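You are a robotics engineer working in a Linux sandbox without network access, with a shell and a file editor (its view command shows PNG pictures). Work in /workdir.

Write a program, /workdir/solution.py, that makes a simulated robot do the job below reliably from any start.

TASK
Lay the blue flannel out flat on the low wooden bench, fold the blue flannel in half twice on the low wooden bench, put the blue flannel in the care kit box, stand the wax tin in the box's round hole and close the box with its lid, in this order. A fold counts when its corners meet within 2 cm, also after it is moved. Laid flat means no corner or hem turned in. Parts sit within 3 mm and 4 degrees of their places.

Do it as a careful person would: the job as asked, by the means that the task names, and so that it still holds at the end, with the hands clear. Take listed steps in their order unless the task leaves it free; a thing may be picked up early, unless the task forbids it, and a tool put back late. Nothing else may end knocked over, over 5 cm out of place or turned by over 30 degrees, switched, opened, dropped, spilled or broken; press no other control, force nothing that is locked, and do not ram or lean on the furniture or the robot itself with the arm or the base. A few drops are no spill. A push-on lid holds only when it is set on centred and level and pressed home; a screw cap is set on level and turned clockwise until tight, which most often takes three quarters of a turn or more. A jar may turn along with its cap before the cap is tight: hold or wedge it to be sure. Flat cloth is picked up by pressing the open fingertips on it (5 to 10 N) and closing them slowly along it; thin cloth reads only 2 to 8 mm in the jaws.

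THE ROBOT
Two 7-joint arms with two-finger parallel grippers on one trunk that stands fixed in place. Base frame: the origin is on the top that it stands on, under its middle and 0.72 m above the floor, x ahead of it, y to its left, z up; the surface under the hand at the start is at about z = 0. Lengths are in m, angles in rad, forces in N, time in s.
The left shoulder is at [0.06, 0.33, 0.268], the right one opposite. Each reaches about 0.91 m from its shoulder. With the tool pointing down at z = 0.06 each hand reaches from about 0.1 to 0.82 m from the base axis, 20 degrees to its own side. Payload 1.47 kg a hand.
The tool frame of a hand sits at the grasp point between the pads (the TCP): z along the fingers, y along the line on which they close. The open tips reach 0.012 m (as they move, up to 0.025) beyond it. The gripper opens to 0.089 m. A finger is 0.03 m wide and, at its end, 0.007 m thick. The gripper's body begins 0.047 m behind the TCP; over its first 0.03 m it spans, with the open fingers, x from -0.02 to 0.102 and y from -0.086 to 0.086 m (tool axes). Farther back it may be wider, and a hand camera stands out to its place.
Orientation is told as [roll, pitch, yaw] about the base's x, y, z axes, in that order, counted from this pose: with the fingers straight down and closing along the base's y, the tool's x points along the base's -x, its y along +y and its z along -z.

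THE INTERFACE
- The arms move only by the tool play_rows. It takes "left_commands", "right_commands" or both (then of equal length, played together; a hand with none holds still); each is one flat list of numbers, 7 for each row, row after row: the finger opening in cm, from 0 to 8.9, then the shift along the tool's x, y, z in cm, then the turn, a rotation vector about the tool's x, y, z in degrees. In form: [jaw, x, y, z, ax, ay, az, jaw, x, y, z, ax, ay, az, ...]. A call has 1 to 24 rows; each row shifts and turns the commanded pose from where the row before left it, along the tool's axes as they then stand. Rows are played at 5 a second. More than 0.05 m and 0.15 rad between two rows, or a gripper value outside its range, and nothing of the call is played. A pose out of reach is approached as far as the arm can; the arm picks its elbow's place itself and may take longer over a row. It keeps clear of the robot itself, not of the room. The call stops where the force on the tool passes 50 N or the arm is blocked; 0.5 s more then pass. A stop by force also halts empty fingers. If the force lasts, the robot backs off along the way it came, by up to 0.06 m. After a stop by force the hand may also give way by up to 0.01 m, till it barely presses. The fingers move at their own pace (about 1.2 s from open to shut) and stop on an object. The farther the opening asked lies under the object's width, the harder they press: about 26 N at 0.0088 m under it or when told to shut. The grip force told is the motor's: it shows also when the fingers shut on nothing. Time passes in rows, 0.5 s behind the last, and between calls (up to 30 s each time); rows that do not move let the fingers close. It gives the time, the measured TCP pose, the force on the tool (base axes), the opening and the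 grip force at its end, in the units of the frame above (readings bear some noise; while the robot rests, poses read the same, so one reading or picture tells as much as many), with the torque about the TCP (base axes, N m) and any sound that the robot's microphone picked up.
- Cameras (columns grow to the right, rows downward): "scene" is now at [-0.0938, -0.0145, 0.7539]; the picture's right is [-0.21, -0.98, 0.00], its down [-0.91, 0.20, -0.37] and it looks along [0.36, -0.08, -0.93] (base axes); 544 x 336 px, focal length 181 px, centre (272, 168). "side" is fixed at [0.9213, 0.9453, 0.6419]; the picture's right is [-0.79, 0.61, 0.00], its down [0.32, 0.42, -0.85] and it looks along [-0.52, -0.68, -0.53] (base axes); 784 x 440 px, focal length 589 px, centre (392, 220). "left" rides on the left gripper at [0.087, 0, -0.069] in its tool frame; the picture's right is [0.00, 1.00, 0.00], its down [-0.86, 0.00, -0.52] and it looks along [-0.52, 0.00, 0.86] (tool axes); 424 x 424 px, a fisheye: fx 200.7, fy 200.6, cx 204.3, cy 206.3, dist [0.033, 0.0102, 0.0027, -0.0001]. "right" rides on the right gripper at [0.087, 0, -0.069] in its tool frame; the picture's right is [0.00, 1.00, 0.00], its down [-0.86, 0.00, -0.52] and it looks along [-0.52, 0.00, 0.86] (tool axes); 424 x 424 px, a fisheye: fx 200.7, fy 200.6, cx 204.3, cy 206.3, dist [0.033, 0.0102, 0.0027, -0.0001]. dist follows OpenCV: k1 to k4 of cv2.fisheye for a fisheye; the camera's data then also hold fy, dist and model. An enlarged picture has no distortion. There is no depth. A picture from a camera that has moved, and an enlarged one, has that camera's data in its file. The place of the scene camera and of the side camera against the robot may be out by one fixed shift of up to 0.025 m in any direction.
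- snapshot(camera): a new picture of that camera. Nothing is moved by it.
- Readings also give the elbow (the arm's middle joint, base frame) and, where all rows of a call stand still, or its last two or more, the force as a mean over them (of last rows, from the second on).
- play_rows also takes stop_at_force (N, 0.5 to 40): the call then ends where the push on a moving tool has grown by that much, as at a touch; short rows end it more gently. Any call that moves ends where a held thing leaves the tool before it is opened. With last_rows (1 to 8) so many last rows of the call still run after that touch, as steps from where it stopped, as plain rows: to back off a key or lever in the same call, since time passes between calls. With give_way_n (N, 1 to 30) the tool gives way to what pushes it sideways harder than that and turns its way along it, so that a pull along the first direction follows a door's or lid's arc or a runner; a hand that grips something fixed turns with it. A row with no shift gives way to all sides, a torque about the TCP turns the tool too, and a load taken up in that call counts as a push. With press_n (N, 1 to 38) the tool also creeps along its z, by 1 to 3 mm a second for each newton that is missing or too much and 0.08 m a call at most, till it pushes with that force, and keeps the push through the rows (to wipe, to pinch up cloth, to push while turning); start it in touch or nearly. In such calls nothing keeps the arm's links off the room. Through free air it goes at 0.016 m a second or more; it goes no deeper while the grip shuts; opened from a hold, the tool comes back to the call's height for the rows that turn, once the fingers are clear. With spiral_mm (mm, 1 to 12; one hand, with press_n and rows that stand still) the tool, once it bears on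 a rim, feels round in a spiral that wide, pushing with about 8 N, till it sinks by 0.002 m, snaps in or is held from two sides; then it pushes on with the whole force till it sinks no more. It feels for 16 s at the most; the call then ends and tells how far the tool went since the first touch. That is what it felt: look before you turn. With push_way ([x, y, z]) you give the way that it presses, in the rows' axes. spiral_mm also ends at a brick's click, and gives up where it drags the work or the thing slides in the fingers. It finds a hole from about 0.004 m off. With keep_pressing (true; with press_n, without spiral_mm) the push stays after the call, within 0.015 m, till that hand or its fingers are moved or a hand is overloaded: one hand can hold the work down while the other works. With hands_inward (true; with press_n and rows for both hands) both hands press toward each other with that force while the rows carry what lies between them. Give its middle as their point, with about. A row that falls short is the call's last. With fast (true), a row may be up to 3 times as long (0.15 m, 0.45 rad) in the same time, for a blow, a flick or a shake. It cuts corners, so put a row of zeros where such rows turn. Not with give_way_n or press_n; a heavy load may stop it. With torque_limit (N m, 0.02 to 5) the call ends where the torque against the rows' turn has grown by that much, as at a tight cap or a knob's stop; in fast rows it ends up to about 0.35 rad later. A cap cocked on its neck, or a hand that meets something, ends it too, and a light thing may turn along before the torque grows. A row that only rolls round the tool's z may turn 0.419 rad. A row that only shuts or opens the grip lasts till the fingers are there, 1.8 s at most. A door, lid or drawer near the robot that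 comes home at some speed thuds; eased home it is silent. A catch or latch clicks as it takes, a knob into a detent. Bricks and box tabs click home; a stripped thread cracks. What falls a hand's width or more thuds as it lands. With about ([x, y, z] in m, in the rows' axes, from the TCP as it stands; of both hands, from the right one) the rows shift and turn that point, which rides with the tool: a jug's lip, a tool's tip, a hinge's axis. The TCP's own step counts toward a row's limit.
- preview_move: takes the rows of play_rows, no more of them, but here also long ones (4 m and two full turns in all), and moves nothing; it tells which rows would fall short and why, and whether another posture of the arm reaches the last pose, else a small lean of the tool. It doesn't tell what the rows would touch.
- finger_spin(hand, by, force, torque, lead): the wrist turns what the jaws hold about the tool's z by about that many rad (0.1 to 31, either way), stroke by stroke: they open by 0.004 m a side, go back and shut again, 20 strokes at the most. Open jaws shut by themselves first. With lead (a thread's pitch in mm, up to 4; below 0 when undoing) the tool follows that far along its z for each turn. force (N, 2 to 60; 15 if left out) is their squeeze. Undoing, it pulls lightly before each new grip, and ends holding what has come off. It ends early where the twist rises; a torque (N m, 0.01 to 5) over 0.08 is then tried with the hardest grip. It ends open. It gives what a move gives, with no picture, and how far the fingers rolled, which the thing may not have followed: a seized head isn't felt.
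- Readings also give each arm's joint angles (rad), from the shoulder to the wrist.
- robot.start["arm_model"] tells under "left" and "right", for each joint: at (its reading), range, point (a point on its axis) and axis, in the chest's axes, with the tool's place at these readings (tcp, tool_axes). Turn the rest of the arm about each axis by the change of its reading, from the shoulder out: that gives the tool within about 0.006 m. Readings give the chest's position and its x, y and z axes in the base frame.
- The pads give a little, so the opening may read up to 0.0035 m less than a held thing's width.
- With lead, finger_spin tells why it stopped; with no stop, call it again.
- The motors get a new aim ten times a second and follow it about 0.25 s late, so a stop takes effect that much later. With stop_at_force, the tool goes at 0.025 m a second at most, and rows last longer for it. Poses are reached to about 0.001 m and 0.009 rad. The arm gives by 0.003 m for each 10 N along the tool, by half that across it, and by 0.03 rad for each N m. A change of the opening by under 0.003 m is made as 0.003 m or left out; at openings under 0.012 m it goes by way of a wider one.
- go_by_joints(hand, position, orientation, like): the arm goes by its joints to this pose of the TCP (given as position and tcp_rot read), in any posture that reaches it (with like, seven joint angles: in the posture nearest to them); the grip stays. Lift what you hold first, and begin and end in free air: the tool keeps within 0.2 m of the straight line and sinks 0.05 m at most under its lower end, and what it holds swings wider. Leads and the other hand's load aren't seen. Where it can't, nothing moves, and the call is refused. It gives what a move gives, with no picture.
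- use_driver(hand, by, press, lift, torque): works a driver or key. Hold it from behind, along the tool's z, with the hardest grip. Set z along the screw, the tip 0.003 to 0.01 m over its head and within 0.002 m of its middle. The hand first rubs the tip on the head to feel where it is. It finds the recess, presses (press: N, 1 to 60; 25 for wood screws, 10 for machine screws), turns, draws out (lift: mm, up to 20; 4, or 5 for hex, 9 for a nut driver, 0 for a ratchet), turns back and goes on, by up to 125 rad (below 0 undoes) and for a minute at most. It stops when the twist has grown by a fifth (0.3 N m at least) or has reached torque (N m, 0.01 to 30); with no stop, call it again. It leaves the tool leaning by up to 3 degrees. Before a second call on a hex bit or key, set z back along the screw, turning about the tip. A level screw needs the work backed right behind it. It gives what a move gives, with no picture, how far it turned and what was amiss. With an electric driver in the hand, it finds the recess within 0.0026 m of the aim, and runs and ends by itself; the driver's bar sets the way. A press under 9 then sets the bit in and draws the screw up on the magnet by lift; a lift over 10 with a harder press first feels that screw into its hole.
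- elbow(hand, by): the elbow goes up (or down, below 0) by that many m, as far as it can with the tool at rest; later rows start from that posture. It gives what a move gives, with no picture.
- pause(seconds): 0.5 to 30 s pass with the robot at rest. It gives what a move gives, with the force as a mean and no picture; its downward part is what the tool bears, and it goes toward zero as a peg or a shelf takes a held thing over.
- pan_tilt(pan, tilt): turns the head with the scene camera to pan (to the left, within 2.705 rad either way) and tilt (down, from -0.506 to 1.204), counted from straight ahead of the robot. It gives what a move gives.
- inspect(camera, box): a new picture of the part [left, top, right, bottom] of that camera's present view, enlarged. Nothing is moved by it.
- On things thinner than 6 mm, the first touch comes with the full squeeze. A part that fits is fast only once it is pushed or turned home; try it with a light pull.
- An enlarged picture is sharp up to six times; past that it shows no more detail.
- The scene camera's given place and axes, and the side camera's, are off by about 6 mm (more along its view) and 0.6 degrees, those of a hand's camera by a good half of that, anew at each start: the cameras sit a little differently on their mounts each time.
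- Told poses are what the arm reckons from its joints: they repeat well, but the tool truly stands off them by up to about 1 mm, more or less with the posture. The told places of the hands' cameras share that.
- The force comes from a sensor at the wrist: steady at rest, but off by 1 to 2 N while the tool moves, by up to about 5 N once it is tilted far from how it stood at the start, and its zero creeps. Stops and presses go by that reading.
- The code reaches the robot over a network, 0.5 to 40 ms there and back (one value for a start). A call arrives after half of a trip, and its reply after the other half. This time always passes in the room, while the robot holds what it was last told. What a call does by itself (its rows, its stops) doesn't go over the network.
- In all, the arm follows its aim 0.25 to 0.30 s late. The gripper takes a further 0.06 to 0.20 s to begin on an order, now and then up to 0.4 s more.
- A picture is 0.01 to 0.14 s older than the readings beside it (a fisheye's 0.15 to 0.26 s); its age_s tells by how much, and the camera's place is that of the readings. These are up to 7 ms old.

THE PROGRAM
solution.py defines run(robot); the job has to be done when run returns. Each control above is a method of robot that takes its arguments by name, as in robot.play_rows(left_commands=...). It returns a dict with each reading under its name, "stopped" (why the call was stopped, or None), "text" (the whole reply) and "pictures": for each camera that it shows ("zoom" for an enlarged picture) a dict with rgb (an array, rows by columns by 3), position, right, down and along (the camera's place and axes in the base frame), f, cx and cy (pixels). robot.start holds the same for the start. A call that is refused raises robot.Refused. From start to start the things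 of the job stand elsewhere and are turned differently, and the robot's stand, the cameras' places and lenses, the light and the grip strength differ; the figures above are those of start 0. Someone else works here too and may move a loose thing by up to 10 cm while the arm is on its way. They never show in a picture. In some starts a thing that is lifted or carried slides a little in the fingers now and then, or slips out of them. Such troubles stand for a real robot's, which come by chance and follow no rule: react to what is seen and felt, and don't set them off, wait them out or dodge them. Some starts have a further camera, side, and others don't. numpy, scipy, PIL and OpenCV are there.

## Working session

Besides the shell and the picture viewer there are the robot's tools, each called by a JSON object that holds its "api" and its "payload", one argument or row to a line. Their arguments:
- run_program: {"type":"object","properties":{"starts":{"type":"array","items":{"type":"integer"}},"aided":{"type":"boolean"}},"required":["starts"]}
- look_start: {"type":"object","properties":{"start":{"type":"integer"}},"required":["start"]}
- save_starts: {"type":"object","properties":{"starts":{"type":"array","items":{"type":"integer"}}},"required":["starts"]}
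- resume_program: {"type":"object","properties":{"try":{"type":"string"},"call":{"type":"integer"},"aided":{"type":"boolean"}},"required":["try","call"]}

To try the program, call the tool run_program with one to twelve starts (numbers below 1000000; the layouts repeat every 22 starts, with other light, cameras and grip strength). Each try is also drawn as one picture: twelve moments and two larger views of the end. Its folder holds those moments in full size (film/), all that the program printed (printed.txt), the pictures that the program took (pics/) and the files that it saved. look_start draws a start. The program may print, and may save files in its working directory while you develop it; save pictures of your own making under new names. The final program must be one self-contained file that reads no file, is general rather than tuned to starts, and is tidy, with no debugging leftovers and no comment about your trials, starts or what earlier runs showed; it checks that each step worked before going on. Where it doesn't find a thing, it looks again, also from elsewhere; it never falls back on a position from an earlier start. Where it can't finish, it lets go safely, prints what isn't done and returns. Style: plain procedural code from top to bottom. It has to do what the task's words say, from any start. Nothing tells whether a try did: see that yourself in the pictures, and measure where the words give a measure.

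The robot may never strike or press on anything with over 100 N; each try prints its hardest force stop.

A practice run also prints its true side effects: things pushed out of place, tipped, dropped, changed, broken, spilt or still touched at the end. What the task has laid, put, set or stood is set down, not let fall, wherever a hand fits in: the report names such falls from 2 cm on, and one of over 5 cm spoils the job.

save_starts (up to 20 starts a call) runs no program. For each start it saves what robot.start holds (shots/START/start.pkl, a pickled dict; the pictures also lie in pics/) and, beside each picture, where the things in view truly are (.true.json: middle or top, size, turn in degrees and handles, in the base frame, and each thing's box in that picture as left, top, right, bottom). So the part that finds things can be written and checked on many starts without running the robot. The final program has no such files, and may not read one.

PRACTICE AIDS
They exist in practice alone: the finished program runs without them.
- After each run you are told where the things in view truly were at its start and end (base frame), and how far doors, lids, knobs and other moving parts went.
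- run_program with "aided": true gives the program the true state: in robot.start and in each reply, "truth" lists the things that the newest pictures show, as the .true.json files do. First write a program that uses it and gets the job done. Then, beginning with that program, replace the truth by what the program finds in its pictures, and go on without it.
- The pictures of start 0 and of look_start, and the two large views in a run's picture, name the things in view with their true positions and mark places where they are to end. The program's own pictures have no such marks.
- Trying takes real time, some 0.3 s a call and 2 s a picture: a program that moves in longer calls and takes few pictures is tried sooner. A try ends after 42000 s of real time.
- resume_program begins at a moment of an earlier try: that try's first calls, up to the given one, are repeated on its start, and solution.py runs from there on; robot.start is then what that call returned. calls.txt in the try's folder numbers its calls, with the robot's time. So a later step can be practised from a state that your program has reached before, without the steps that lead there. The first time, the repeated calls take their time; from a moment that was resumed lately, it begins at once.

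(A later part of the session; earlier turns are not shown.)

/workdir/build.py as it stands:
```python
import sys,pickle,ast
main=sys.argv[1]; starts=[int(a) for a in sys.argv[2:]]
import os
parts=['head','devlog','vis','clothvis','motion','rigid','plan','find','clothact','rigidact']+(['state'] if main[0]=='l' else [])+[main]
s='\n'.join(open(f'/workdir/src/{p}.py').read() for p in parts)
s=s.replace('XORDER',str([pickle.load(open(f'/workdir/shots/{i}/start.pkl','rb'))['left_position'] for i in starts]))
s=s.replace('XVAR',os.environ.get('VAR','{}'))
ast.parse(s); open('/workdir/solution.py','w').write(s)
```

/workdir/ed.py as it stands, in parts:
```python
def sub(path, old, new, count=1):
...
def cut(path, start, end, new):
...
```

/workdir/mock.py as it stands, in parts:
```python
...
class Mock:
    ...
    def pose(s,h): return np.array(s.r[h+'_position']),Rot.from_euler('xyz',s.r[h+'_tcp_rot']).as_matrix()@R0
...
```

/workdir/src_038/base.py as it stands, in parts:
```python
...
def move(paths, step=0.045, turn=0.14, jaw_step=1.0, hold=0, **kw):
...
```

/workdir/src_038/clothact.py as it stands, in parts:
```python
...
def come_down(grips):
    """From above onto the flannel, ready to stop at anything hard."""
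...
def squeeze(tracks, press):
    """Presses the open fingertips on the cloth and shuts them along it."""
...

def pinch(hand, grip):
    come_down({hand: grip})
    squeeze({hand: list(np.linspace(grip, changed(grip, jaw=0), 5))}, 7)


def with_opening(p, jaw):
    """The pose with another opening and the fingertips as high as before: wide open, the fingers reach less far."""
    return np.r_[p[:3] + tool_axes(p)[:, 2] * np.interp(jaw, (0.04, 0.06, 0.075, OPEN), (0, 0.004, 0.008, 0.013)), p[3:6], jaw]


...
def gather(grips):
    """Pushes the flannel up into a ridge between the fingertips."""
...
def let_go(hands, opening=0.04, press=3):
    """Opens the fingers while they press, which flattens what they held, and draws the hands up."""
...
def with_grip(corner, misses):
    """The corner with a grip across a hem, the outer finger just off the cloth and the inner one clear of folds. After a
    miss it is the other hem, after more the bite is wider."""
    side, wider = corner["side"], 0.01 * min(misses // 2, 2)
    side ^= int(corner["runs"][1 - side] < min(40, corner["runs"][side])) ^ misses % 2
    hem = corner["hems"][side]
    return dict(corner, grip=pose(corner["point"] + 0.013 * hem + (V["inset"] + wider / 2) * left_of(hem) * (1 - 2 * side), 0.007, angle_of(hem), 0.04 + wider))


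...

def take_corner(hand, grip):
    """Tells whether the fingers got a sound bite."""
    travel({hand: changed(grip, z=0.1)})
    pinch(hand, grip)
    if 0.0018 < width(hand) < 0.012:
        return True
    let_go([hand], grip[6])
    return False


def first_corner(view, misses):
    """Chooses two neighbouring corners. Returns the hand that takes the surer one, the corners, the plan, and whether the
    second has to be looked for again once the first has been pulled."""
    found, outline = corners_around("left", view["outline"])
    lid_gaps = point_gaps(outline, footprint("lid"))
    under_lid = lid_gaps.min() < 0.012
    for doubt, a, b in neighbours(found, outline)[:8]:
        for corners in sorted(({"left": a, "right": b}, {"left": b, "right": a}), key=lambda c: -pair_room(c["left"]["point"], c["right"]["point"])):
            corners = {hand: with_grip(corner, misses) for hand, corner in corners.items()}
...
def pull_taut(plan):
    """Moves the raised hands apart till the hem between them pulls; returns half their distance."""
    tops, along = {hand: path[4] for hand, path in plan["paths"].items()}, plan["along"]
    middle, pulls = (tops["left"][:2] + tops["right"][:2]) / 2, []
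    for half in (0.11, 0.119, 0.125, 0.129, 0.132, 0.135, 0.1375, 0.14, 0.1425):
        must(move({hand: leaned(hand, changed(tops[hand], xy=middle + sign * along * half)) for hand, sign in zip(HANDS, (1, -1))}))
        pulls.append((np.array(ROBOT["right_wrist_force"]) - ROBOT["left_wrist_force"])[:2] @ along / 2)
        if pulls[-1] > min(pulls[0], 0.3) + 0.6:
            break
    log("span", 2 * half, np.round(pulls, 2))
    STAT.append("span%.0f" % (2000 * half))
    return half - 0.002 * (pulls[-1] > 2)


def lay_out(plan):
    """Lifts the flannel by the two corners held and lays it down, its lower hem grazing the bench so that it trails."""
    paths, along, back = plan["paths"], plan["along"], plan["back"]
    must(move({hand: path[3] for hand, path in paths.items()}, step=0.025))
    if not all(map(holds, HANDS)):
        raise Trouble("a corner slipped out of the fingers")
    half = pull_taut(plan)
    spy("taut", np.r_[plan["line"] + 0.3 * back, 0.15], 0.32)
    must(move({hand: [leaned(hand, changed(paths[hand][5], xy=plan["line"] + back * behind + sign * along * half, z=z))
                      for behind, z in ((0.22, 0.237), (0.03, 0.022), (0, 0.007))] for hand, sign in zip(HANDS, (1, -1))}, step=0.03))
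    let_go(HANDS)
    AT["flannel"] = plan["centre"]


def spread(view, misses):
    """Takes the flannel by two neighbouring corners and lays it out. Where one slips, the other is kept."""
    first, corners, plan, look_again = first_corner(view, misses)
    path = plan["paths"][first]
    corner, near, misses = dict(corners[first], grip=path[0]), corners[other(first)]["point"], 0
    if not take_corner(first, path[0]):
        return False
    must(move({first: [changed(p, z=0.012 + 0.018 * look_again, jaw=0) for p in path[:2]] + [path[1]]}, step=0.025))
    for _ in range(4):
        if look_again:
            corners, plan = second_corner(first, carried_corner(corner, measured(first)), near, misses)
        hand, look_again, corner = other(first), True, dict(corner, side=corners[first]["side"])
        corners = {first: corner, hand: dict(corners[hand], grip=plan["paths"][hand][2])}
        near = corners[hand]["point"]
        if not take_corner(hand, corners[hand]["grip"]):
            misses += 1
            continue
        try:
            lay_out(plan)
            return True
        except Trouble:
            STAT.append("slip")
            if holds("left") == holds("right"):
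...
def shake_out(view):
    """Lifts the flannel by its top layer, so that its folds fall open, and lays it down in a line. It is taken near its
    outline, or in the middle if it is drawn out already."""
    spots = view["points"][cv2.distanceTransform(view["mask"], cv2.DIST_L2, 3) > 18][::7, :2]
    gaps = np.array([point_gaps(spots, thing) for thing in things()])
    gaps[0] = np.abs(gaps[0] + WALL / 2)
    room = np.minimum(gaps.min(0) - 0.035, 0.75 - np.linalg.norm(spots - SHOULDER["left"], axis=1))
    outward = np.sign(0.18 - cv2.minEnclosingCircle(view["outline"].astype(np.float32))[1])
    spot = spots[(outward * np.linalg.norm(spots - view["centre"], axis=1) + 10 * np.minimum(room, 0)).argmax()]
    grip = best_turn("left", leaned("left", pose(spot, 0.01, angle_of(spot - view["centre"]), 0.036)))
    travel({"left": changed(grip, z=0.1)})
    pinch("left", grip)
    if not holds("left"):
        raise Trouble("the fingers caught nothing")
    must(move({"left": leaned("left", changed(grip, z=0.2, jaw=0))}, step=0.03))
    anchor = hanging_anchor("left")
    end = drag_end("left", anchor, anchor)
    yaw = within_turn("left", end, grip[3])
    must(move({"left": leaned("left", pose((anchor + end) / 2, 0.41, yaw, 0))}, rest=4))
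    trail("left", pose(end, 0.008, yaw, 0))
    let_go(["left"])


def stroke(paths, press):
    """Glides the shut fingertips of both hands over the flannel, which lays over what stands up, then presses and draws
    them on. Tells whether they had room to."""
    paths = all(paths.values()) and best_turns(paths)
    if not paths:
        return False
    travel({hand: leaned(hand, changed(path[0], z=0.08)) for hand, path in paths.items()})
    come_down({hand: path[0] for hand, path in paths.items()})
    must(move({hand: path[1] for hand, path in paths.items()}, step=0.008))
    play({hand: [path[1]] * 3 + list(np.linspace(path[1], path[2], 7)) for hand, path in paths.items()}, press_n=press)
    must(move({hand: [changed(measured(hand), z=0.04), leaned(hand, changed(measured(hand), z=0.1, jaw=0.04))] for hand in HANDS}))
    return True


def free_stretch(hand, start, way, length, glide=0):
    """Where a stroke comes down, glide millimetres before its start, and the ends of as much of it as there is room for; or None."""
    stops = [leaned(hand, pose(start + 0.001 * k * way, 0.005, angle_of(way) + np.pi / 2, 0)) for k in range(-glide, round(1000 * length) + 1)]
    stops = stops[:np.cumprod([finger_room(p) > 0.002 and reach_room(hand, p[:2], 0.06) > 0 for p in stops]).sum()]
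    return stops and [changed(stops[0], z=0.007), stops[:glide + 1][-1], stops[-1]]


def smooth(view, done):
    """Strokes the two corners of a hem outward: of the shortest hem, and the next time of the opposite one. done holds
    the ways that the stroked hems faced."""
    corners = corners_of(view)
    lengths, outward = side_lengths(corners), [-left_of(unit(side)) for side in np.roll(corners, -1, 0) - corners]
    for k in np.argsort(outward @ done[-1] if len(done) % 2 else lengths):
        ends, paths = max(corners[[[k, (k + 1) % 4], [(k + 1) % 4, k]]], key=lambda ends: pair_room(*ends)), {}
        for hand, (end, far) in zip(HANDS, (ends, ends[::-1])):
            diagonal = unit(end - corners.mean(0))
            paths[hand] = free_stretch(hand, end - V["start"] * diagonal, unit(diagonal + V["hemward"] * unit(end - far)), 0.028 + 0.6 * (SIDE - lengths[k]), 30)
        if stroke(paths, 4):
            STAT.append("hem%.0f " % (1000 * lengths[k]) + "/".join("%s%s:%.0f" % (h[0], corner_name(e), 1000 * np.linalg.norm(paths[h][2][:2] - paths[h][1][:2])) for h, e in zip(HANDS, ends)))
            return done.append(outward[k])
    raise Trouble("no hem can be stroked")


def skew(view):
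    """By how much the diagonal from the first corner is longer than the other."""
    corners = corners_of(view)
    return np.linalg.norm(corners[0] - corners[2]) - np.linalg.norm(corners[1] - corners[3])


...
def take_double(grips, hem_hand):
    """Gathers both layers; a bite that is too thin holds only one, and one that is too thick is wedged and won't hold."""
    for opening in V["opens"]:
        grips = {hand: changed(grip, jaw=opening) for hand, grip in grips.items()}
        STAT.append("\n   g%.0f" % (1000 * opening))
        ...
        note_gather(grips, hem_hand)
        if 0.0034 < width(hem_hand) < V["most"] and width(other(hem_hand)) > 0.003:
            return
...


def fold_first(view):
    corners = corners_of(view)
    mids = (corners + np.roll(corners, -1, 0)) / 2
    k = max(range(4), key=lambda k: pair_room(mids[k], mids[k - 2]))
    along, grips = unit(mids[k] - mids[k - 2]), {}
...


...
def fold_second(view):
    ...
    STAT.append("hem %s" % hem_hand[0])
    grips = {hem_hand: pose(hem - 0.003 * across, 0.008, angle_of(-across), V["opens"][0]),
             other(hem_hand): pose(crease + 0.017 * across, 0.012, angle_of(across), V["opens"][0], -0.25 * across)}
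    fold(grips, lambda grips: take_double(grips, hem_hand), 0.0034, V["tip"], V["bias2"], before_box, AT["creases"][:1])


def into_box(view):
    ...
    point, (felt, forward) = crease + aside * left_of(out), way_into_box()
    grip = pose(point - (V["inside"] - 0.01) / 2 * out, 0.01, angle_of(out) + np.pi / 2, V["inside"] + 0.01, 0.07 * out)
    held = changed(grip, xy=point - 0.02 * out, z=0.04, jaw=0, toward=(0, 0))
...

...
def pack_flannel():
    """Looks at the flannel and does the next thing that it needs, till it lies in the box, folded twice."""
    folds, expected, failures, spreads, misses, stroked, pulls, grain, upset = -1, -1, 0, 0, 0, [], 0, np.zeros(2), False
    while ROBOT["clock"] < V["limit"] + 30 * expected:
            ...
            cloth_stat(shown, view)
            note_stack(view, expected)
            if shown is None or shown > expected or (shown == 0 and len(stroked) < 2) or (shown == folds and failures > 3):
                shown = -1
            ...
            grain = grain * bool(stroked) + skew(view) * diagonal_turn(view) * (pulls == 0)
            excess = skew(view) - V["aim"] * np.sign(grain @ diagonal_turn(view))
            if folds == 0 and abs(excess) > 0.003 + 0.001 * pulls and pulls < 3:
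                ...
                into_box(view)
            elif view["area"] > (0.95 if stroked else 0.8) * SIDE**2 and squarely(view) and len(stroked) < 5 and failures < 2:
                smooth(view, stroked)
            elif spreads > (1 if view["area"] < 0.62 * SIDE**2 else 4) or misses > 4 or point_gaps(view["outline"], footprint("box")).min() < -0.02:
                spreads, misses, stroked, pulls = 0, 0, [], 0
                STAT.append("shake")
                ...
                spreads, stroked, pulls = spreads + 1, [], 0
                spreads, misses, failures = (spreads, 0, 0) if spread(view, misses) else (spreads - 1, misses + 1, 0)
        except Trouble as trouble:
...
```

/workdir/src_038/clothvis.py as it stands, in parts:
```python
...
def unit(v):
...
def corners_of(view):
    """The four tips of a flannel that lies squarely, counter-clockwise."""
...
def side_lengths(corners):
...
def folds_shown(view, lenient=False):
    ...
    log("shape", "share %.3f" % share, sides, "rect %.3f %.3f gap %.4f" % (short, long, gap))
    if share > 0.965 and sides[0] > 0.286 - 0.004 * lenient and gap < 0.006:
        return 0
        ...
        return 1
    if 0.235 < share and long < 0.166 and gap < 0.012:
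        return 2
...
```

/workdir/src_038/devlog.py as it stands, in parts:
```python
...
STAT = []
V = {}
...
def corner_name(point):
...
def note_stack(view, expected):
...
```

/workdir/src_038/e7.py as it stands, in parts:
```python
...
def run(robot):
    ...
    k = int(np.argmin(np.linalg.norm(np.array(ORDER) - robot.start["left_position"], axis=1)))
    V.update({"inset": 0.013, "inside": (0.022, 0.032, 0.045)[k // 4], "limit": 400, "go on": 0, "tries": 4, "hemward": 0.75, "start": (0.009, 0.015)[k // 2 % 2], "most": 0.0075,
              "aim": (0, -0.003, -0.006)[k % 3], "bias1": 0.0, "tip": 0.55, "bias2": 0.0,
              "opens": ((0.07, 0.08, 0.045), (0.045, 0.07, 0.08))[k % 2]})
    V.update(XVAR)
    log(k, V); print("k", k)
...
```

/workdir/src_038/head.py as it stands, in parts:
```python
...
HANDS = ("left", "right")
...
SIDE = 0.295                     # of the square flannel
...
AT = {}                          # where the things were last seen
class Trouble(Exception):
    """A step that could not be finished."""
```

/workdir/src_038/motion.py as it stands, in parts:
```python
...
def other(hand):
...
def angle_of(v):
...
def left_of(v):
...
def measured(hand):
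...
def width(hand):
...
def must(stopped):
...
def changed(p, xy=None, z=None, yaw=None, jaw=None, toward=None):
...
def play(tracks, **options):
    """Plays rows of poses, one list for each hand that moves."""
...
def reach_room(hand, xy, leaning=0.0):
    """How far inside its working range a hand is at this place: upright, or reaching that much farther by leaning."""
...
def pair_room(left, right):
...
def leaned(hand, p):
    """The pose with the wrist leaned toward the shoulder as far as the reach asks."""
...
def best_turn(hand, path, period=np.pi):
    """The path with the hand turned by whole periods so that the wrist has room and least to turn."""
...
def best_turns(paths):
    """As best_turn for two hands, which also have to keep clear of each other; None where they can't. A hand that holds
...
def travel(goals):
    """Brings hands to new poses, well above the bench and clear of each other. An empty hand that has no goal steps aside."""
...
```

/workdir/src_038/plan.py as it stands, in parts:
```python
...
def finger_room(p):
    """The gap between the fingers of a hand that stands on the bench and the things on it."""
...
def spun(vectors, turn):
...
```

View /tmp/a.png

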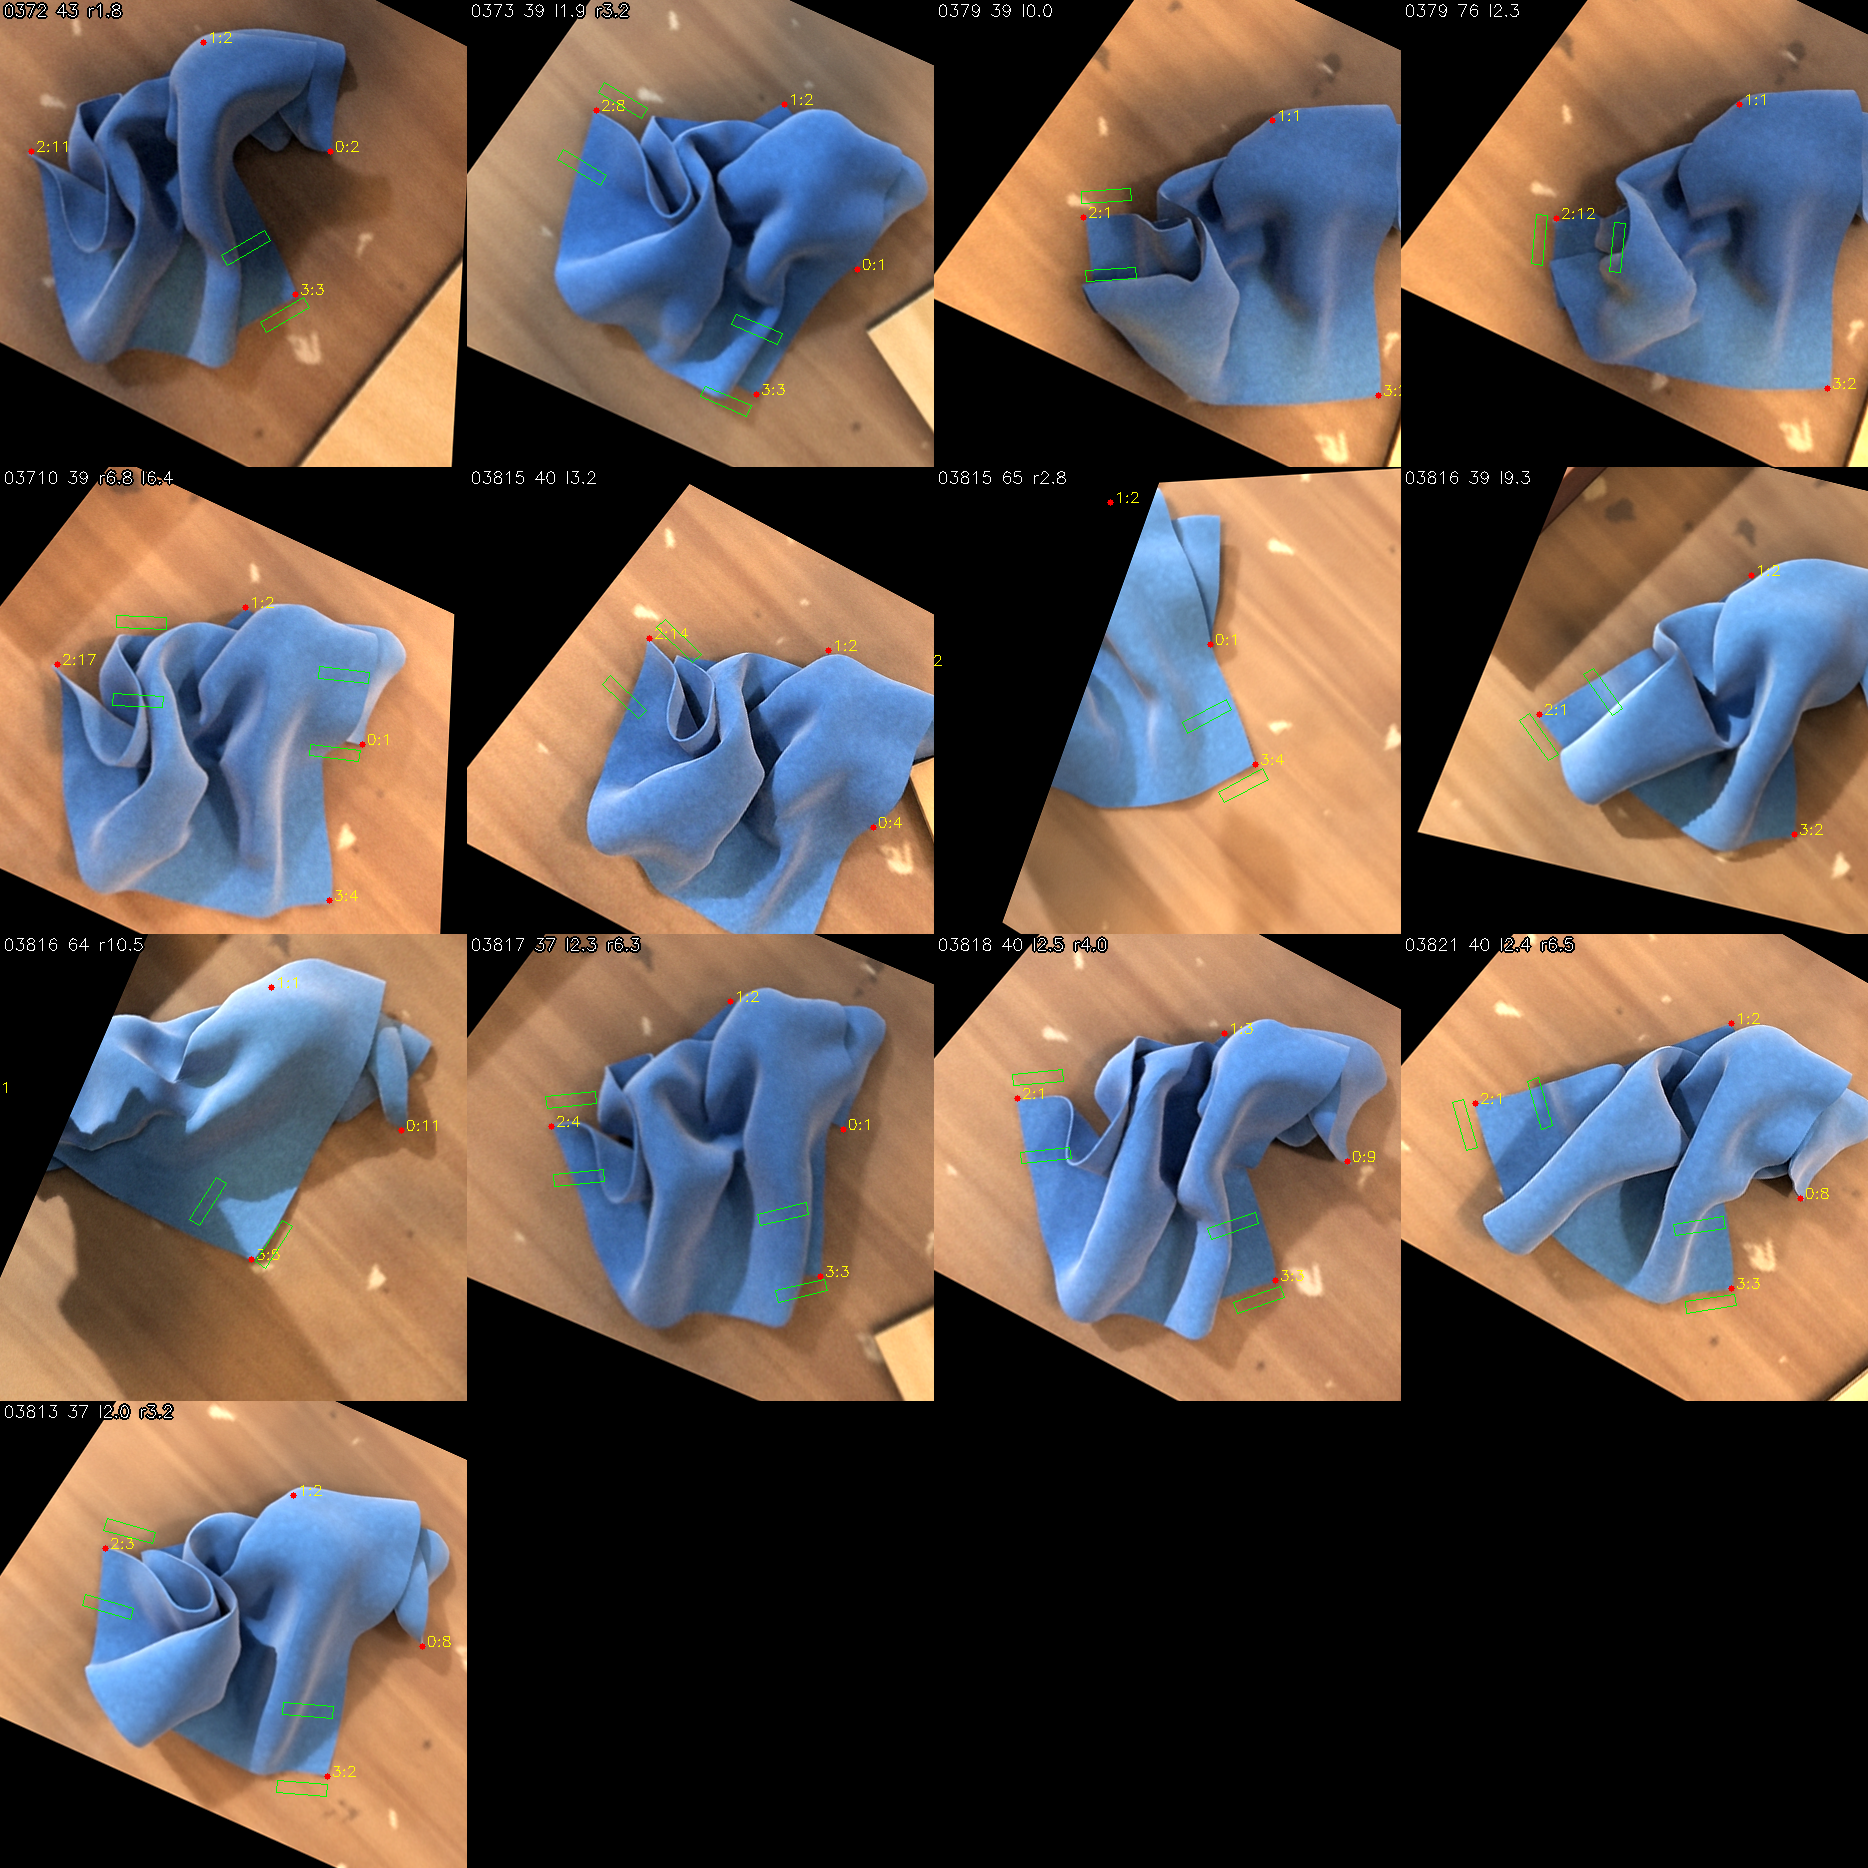

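```bash
cd /workdir && cat ed.py && cat > /tmp/e39.py <<'EOF'
from ed import *
M='clothact'
cut(M,'def pinch(hand, grip):','def with_opening','')
sub(M,'''corner["point"] + 0.013 * hem + (V["inset"] + wider / 2)''','''corner["point"] + 0.009 * hem + (0.015 + wider / 2)''')
cut(M,'def take_corner(hand, grip):','def first_corner','''def tease(corners):
    """Presses shut fingertips on the very tips of corners and draws them out of the heap, clear of its pleats."""
    paths = {}
    for hand, corner in corners.items():
        out = -unit(corner["hems"].sum(0))
        way = unit(out - V["apart"] * corner["hems"][corner["side"]])
        choices = [free_stretch(hand, corner["point"] - 0.005 * out, spun(way, turn), V["tease"] - 0.02 * abs(turn), -5, 0.015) for turn in (0, 0.4, -0.4, 0.8, -0.8, 1.2, -1.2)]
        paths[hand] = max(choices, key=lambda path: np.linalg.norm(path[2] - path[1]) if path else -1)
        STAT.append("tease %s%s(%d,%d):%.0f" % (hand[0], corner_name(corner["point"]), *corner["runs"], 1000 * np.linalg.norm(paths[hand][2] - paths[hand][1]) if paths[hand] else -1))
    if not stroke(paths, 5) and len(paths) > 1:
        STAT.append("singly")
        for hand, path in paths.items():
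            stroke({hand: path}, 5)


def take_corner(hand, corner, misses):
    """Tells whether the fingers got a sound bite. They don't shut on more than one layer: that would tangle the flannel."""
    grip = corner["grip"]
    travel({hand: changed(grip, z=0.1)})
    come_down({hand: grip})
    play({hand: [grip] * 4}, press_n=7)
    STAT.append("(%d,%d)z%.1f" % (*corner["runs"], 1000 * measured(hand)[2]))
    if measured(hand)[2] > V["thick"] + 0.0005 * misses:
        must(move({hand: leaned(hand, changed(grip, z=0.1, toward=(0, 0)))}))
        tease({hand: corner})
        return False
    squeeze({hand: list(np.linspace(changed(grip, z=measured(hand)[2]), changed(grip, z=measured(hand)[2], jaw=0), 5))}, 7)
    if 0.0017 < width(hand) < 0.012:
        return True
    let_go([hand], grip[6])
    return False


''')
sub(M,'(0.11, 0.119, 0.125, 0.129, 0.132, 0.135, 0.1375, 0.14, 0.1425)','(0.11, 0.119, 0.126, 0.131, 0.135, 0.138, 0.1405, 0.143, 0.1455)')
sub(M,'''    AT["flannel"] = plan["centre"]
''','''    AT["flannel"], AT["hem"] = plan["centre"], -back
''')
cut(M,'def spread(view, misses):','    must(move({first: [changed(p, z=0.012 + 0.018','''def spread(view, misses, teased):
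    """Takes the flannel by two neighbouring corners and lays it out; tells what came of it. Where one slips, the other is kept."""
    first, corners, plan, look_again = first_corner(view, misses)
    pleated = {hand: corner for hand, corner in corners.items() if "doubt" in corner and min(corner["runs"]) < (52, 32, 0)[min(teased, 2)]}
    if pleated and view["area"] < 0.9 * SIDE**2:
        tease(pleated)
        return "teased"
    path = plan["paths"][first]
    corner, near = dict(corners[first], grip=path[0]), corners[other(first)]["point"]
    if not take_corner(first, corner, misses):
        return "missed"
    misses = 0
''')
sub(M,'''take_corner(hand, corners[hand]["grip"]):''','''take_corner(hand, corners[hand], misses):''')
sub(M,'''            lay_out(plan)
            return True''','''            lay_out(plan)
            return "spread"''')
sub(M,'''    grip = best_turn("left", leaned("left", pose(spot, 0.01, angle_of(spot - view["centre"]), 0.036)))
    travel({"left": changed(grip, z=0.1)})
    pinch("left", grip)''','''    grip = best_turn("left", leaned("left", pose(spot, 0.012, angle_of(spot - view["centre"]), 0.045)))
    travel({"left": changed(grip, z=0.1)})
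    gather({"left": grip})''')
sub(M,'''    spot = spots[(outward * np.linalg.norm(spots - view["centre"], axis=1) + 10 * np.minimum(room, 0)).argmax()]
''','''    free_corner = view["centre"] - 0.04 * np.sum(AT.pop("creases", [np.zeros(2)]), 0)
    spot = spots[(outward * np.linalg.norm(spots - view["centre"], axis=1) + 5 * (spots - view["centre"]) @ (free_corner - view["centre"]) + 10 * np.minimum(room, 0)).argmax()]
''')
sub(M,'cv2.DIST_L2, 3) > 18]','cv2.DIST_L2, 3) > 28]')
cut(M,'def stroke(paths, press):','def skew','''def stroke(paths, press):
    """Glides shut fingertips over the flannel, which lays over what stands up, then presses and draws them on. Tells
    whether they had room to."""
    paths = all(paths.values()) and (best_turns(paths) if len(paths) > 1 else {hand: best_turn(hand, path) for hand, path in paths.items()})
    if not paths:
        return False
    travel({hand: leaned(hand, changed(path[0], z=0.08)) for hand, path in paths.items()})
    come_down({hand: path[0] for hand, path in paths.items()})
    must(move({hand: path[1] for hand, path in paths.items()}, step=0.008))
    rows = max(7, int(np.linalg.norm([path[2] - path[1] for path in paths.values()], axis=1).max() / 0.007))
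    play({hand: [path[1]] * 3 + list(np.linspace(path[1], path[2], rows)) for hand, path in paths.items()}, press_n=press)
    must(move({hand: [changed(measured(hand), z=0.04), leaned(hand, changed(measured(hand), z=0.1, jaw=0.04))] for hand in paths}))
    return True


def free_stretch(hand, start, way, length, lead=0, height=0.007):
    """Where a stroke comes down to a height, lead millimetres along its way, and the ends of as much of it as there is
    room for; or None."""
    stops = [leaned(hand, pose(start + 0.001 * k * way, 0.005, angle_of(way) + np.pi / 2, 0)) for k in range(min(lead, 0), round(1000 * length) + 1)]
    stops = stops[:np.cumprod([finger_room(p) > 0.002 and reach_room(hand, p[:2], 0.06) > 0 for p in stops]).sum()]
    return stops and [changed(stops[:max(lead, 0) + 1][-1], z=height), stops[:max(-lead, 0) + 1][-1], stops[-1]]


def smooth(view, done):
    """Strokes the two corners of a hem outward; done holds the ways that the stroked hems faced. First comes the hem that
    the hands held, which stands up in a ridge and is pushed over inward before it is drawn out, then the shortest hem,
    then the opposite one."""
    corners, kind = corners_of(view), len(done) % 3
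    lengths, outward = side_lengths(corners), np.array([-left_of(unit(side)) for side in np.roll(corners, -1, 0) - corners])
    for k in np.argsort(lengths if kind == 1 else outward @ (done[-1] if kind else -AT.get("hem", outward[0]))):
        ends, paths = max(corners[[[k, (k + 1) % 4], [(k + 1) % 4, k]]], key=lambda ends: pair_room(*ends)), {}
        for hand, (end, far) in zip(HANDS, (ends, ends[::-1])):
            diagonal, apart = unit(end - corners.mean(0)), unit(end - far)
            if kind:
                paths[hand] = free_stretch(hand, end - 0.012 * diagonal, unit(diagonal + 0.75 * apart), 0.028 + 0.6 * (SIDE - lengths[k]), -30)
            else:
                paths[hand] = free_stretch(hand, end - 0.016 * apart - 0.001 * (V["lead"] + 3) * outward[k], unit(outward[k] + 0.2 * apart),
                                           0.001 * V["lead"] + 0.012 + SIDE - min(lengths[k - 1], lengths[k - 3]), V["lead"], 0.017)
        if stroke(paths, 4):
            STAT.append("hem%d %.0f " % (kind, 1000 * lengths[k]) + "/".join("%s%s:%.0f" % (h[0], corner_name(e), 1000 * np.linalg.norm(paths[h][2][:2] - paths[h][1][:2])) for h, e in zip(HANDS, ends)))
            return done.append(outward[k])
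    raise Trouble("no hem can be stroked")


''')
sub(M,'''    for opening in V["opens"]:''','''    for opening in (0.045, 0.07, 0.045):''')
sub(M,'''if 0.0034 < width(hem_hand) < V["most"] and width(other(hem_hand)) > 0.003:''','''if 0.0034 < width(hem_hand) < 0.0075 and width(other(hem_hand)) > V["crease bite"]:''')
sub(M,'''    mids = (corners + np.roll(corners, -1, 0)) / 2
''','''    sides = (np.roll(corners, -1, 0) - corners) / side_lengths(corners)[:, None]
    curled = np.clip(SIDE + 0.0015 - side_lengths(corners), 0, 0.01) * (sides @ AT.get("hem", np.zeros(2)))
    mids = (corners + np.roll(corners, -1, 0) + curled[:, None] * sides) / 2
''')
sub(M,'''def fold_first(view):
''','''def fold_first(view):
    """What a side lacks in length is curled up at the hem that the hands held, so its true middle lies toward that hem."""
''')
sub(M,'V["opens"][0]),','0.045),')
sub(M,'V["opens"][0], -0.25','0.045, -0.25')
sub(M,'(V["inside"] - 0.01) / 2','0.011')
sub(M,'V["inside"] + 0.01','0.042')
sub(M,'''    folds, expected, failures, spreads, misses, stroked, pulls, grain, upset = -1, -1, 0, 0, 0, [], 0, np.zeros(2), False''',
'''    folds, expected, failures, spreads, misses, teased, stroked, pulls, grain, upset = -1, -1, 0, 0, 0, 0, [], 0, np.zeros(2), False''')
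sub(M,'''            note_stack(view, expected)
''','')
sub(M,'(shown == 0 and len(stroked) < 2)','(shown == 0 and len(stroked) < V["strokes"])')
sub(M,'V["aim"] * np.sign','-0.003 * np.sign')
sub(M,'skew(view) - -0.003','skew(view) + 0.003')
sub(M,'len(stroked) < 5 and','len(stroked) < 6 and')
sub(M,'''                spreads, misses, stroked, pulls = 0, 0, [], 0''','''                spreads, misses, teased, stroked, pulls = 0, 0, 0, [], 0''')
sub(M,'''                spreads, misses, failures = (spreads, 0, 0) if spread(view, misses) else (spreads - 1, misses + 1, 0)''',
'''                outcome, failures = spread(view, misses, teased), 0
                spreads, misses, teased = (spreads, 0, 0) if outcome == "spread" else (spreads - 1, misses + (outcome == "missed"), teased + 1)''')
sub('clothvis','gap < 0.006:','gap < 0.008:')
sub('clothvis','long < 0.166 and','long < 0.163 and')
cut('e7','    V.update({"inset"','    V.update(XVAR)','''    V.update({"limit": 390, "go on": 0, "tries": 4, "bias1": 0.0, "tip": 0.55, "bias2": 0.0, "thick": 0.0028, "tease": (0.06, 0.08)[k % 2], "apart": 0.3,
              "lead": (15, 15, 7)[k % 3], "strokes": 1, "crease bite": (0.003, 0.0018)[k // 2 % 2]})
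''')
EOF
PYTHONPATH=. python3 /tmp/e39.py && python3 build.py e7 2 3 6 9 10 13 15 16 17 18 19 21 && cat mock.py | head -150
```

```text
def sub(path, old, new, count=1):
    path='/workdir/src/'+path+'.py'; s=open(path).read()
    assert old in s, (path, old[:60])
    open(path,'w').write(s.replace(old,new,count))
def cut(path, start, end, new):
    path='/workdir/src/'+path+'.py'; s=open(path).read(); a=s.index(start); b=s.index(end,a) if end else len(s)
    open(path,'w').write(s[:a]+new+s[b:])
"""Kinematic stand-in for the robot with a crude renderer: lets all code paths run and checks row limits."""
import sys,pickle,numpy as np,glob,json,os,cv2
from scipy.spatial.transform import Rotation as Rot
R0=np.diag([-1.,1,-1])
rng=np.random.default_rng(0)
TEX=1+0.12*cv2.GaussianBlur(rng.normal(size=(1600,1600)),(0,0),2)*5
def H(a): return np.array([np.cos(a),np.sin(a)])
def rect(c,yaw,a,b): u,v=H(yaw)*a/2,H(yaw+np.pi/2)*b/2; return np.array([u+v,v-u,-u-v,u-v])+c[:2]
class Mock:
    class Refused(Exception): pass
    def __init__(s,i):
        s.start=pickle.load(open(f'/workdir/shots/{i}/start.pkl','rb')); th={}
        for f in glob.glob(f'/workdir/shots/{i}/pics/*.true.json'):
            for t in json.load(open(f))['things']: th[t['name']]=t
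        s.r={k:v for k,v in s.start.items() if k!='pictures'}
        s.box=np.r_[np.array(th['care kit box inside']['top'][:2])+[-.0248,.0248],np.pi/4,0]
        s.lid=np.r_[th['maple box lid']['centre'][:2],np.radians(th['maple box lid']['yaw']),0]; s.tin=np.r_[th['red wax tin']['centre'][:2],0,0]
        oc=np.array(th['blue flannel']['own_corners'])[:,:2]; d=oc[2]-oc[3]; n=np.array([d[1],-d[0]])/np.linalg.norm(d)*0.13
        s.cloth=np.array([oc[3]+n,oc[2]+n,oc[2],oc[3]]); s.own=None; s.held=None; s.cam=s.start['pictures']['left']; s.tell(); s.start['truth']=s.r['truth']; s.start['pictures']={}
    def tell(s):
        oc=np.c_[s.cloth if s.own is None else s.own,[0]*4]
        s.r['truth']=[dict(name='blue flannel',own_corners=oc.tolist(),centre=[*s.cloth.mean(0),0],top_z=.01,lies_open=.99)]+[dict(name=n,centre=[*p[:2],p[3]],yaw=np.degrees(p[2]),tilt=0) for n,p in(('care kit box',s.box),('maple box lid',s.lid),('red wax tin',s.tin))]
    def pose(s,h): return np.array(s.r[h+'_position']),Rot.from_euler('xyz',s.r[h+'_tcp_rot']).as_matrix()@R0
    def play_rows(s,fast=False,**k):
        s.r['stopped']=None
        for h in('left','right'):
            if h+'_commands' not in k: continue
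            rows=np.array(k[h+'_commands']).reshape(-1,7); assert len(rows)<=24
            p,R=s.pose(h); q=list(s.r[h+'_joint angles']); sh=np.array([.06,.33 if h=='left' else -.33]); q[2]=0
            for r in rows:
                m=3 if fast else 1
                assert np.linalg.norm(r[1:4])<=5*m and np.radians(np.linalg.norm(r[4:]))<=.15*m and 0<=r[0]<=8.9,r
                a0=np.arctan2(*(p[:2]-sh)[::-1]); dp=R@r[1:4]/100; p=p+dp;R=R@Rot.from_rotvec(r[4:],degrees=True).as_matrix()
                q[6]+=(-np.radians(r[6])-(np.arctan2(*(p[:2]-sh)[::-1])-a0))*(1 if h=='left' else -1)
                w=p-0.0*R[:,2]-0.3*R[:,2]; d=np.linalg.norm([np.linalg.norm(w[:2]-sh)-0.076,w[2]-0.321])
                if d>0.655 or abs(q[6])>3.05: print('  !! out of range',h,p.round(3),round(d,3),round(q[6],2))
                if h=='left':
                    if s.held is not None: s.held+=[dp[0],dp[1],-np.radians(r[6]),dp[2]]
                    if r[0]>0.1: s.held=None
                    elif s.held is None:
                        for t in(s.tin,s.lid):
                            if np.linalg.norm(t[:2]-p[:2])<.01 and p[2]<t[3]+.05: s.held=t
            if k.get('stop_at_force') in (3,4) and h=='left':
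                dz=(0.053 if s.held is s.lid else 0.018 if s.held is s.tin else 0.048 if s.lid[3]>0.02 else 0.037)+0.025-p[2]; p=p+[0,0,dz]
                if s.held is not None: s.held[3]+=dz
            s.r[h+'_position']=list(p);s.r[h+'_tcp_rot']=list(Rot.from_matrix(R@R0).as_euler('xyz'));s.r[h+'_joint angles']=q
            s.r[h+'_grip_width']=max(rows[-1,0]/100,.004) if s.held is None or h=='right' else (.051 if s.held is s.tin else .02);s.r[h+'_grasp_force']=25
        s.r['clock']+=len(rows)*.2+.5
        return dict(s.r,pictures={})
    def go_by_joints(s,hand,position,orientation,like):
        p0,R0_=s.pose(hand); s.r['stopped']=None; s.r[hand+'_joint angles']=list(like); s.r[hand+'_position']=list(position); s.r[hand+'_tcp_rot']=list(orientation); s.r['clock']+=1.5
        p,R=s.pose(hand); sh=np.array([.06,.33 if hand=='left' else -.33]); w=p-0.3*R[:,2]; d=np.linalg.norm([np.linalg.norm(w[:2]-sh)-0.076,w[2]-0.321])
        if d>0.655 or abs(like[6])>3.05: print('  !! joints out of range',hand,p.round(3),round(d,3),round(like[6],2))
        if hand=='left' and s.held is not None: s.held+=[*(p-p0)[:2],np.arctan2(R[1,0],R[0,0])-np.arctan2(R0_[1,0],R0_[0,0]),(p-p0)[2]]
        return dict(s.r,pictures={})
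    def pause(s,seconds): return dict(s.r,pictures={})
    def camera(s,h):
        p,R=s.pose(h); al=np.array([-.52,0,.854]); return dict(s.cam,position=p+R@[.087,0,-.069],right=R[:,1],along=R@al,down=R@np.cross(al,[0,1,0]))
    def render(s,c):
        eye,d=s.g['rays'](c,np.stack(np.meshgrid(np.arange(424.),np.arange(424.)),-1),np.zeros(6)); d[...,2]=np.minimum(d[...,2],-1e-3)
        at=lambda z:(eye+d*((z-eye[2])/d[...,2:]))[...,:2]
        def loc(p,z): q=at(z+p[3])-p[:2]; return q@H(p[2]),q@H(p[2]+np.pi/2)
        ij=((at(0)+.5)*1000).astype(int)%1600; im=TEX[ij[...,0],ij[...,1]][...,None]*np.array([160,120,90.])
        u,v=loc(s.box,.005); ins=(abs(u)<.106)&(abs(v)<.141); im[ins]=(65,80,65); im[ins&(v>.065)]=(130,75,55)
        u,v=loc(s.box,.015); im[(abs(u)<.106)&(abs(v-.103)<.038)&(np.hypot(u,v-.1)>.027)]=(225,185,115)
        q=at(.002); e=np.roll(s.cloth,-1,0)-s.cloth; cr=np.array([e[k,0]*(q[...,1]-s.cloth[k,1])-e[k,1]*(q[...,0]-s.cloth[k,0]) for k in range(4)])
        im[(cr>0).all(0)|(cr<0).all(0)]=(70,120,190)
        for z in np.linspace(0.005,.044,12):
            u,v=loc(s.box,z); o=np.maximum(abs(u)-.106,abs(v)-.141); im[(o<0)&(o>-.006)]=(130,75,55)
        u,v=loc(s.tin,.032); im[np.hypot(u,v)<.026]=(150,140,135); im[np.hypot(u,v)<.0205]=(110,100,97)
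        u,v=loc(s.lid,.01); im[(abs(u)<.106)&(abs(v)<.141)]=(225,185,115)
        u,v=loc(s.lid,.025); im[np.hypot(u,v)<.01]=(170,120,20)
        s.tell(); return dict(c,rgb=np.clip(cv2.GaussianBlur(im,(0,0),.7),0,255).astype(np.uint8))
    def snapshot(s,camera): p=s.render(s.camera(camera)); return dict(s.r,pictures={camera:p})
    def inspect(s,camera,box):
        assert min(box)>=0 and max(box)<=424,box
        c=s.camera(camera); _,d=s.g['rays'](c,np.array([[(box[0]+box[2])/2,(box[1]+box[3])/2]]),np.zeros(6)); al=d[0]; ri=np.cross(c['down'],al); ri/=np.linalg.norm(ri)
        p=s.render(dict(position=c['position'],along=al,right=ri,down=np.cross(al,ri),f=212/np.tan((box[2]-box[0])/400),cx=212,cy=212)); return dict(s.r,pictures={'zoom':p})
def hook(g,m):
    def after(name,f):
        o=g[name]
        def w(*a,**k): r=o(*a,**k); f(r,*a); m.tell(); return r
        g[name]=w
    AT=g['AT']; ang=g['angle_of']
    def sp(r,plan): m.cloth=rect(plan['centre'],ang(plan['along']),.296,.28)
    def st(r,*a): m.cloth=rect(m.cloth.mean(0),ang(m.cloth[0]-m.cloth[1]),.296,.296); m.cloth[[1,3]]+=(m.cloth.mean(0)-m.cloth[[1,3]])*.02;m.cloth[[0,2]]-=(m.cloth.mean(0)-m.cloth[[0,2]])*.02
    def fo(r,grips,take,*a): m.cloth=rect(AT["flannel"],ang(AT["creases"][-1]),.148,.296 if len(AT["creases"])==1 else .15)
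    def bo(r,*a): m.cloth=rect(m.box[:2]+.035*H(-np.pi/4),m.box[2],.15,.15)
    after('lay_out',sp); after('fold',fo); after('into_box',bo); after('smooth',st)
    o=g['second_corner']
    def sc(first,corner,near,bite):
        p=corner['point']; d=(near-p)/np.linalg.norm(near-p); n=np.array([-d[1],d[0]])*(1-2*corner['side'])*.12
        m.cloth=np.array([p,p+.26*d,p+.26*d+n,p+n]); m.tell(); return o(first,corner,near,bite)
    g['second_corner']=sc
if __name__=='__main__':
    for i in sys.argv[1:]:
        os.makedirs('/tmp/mock'+i,exist_ok=True);os.chdir('/tmp/mock'+i)
        if os.path.exists('log.txt'): os.remove('log.txt')
        g={};exec(compile(open('/workdir/solution.py').read(),'/workdir/solution.py','exec'),g);m=Mock(int(i));m.g=g;hook(g,m);g['run'](m);print(i,*g['STAT'])
```

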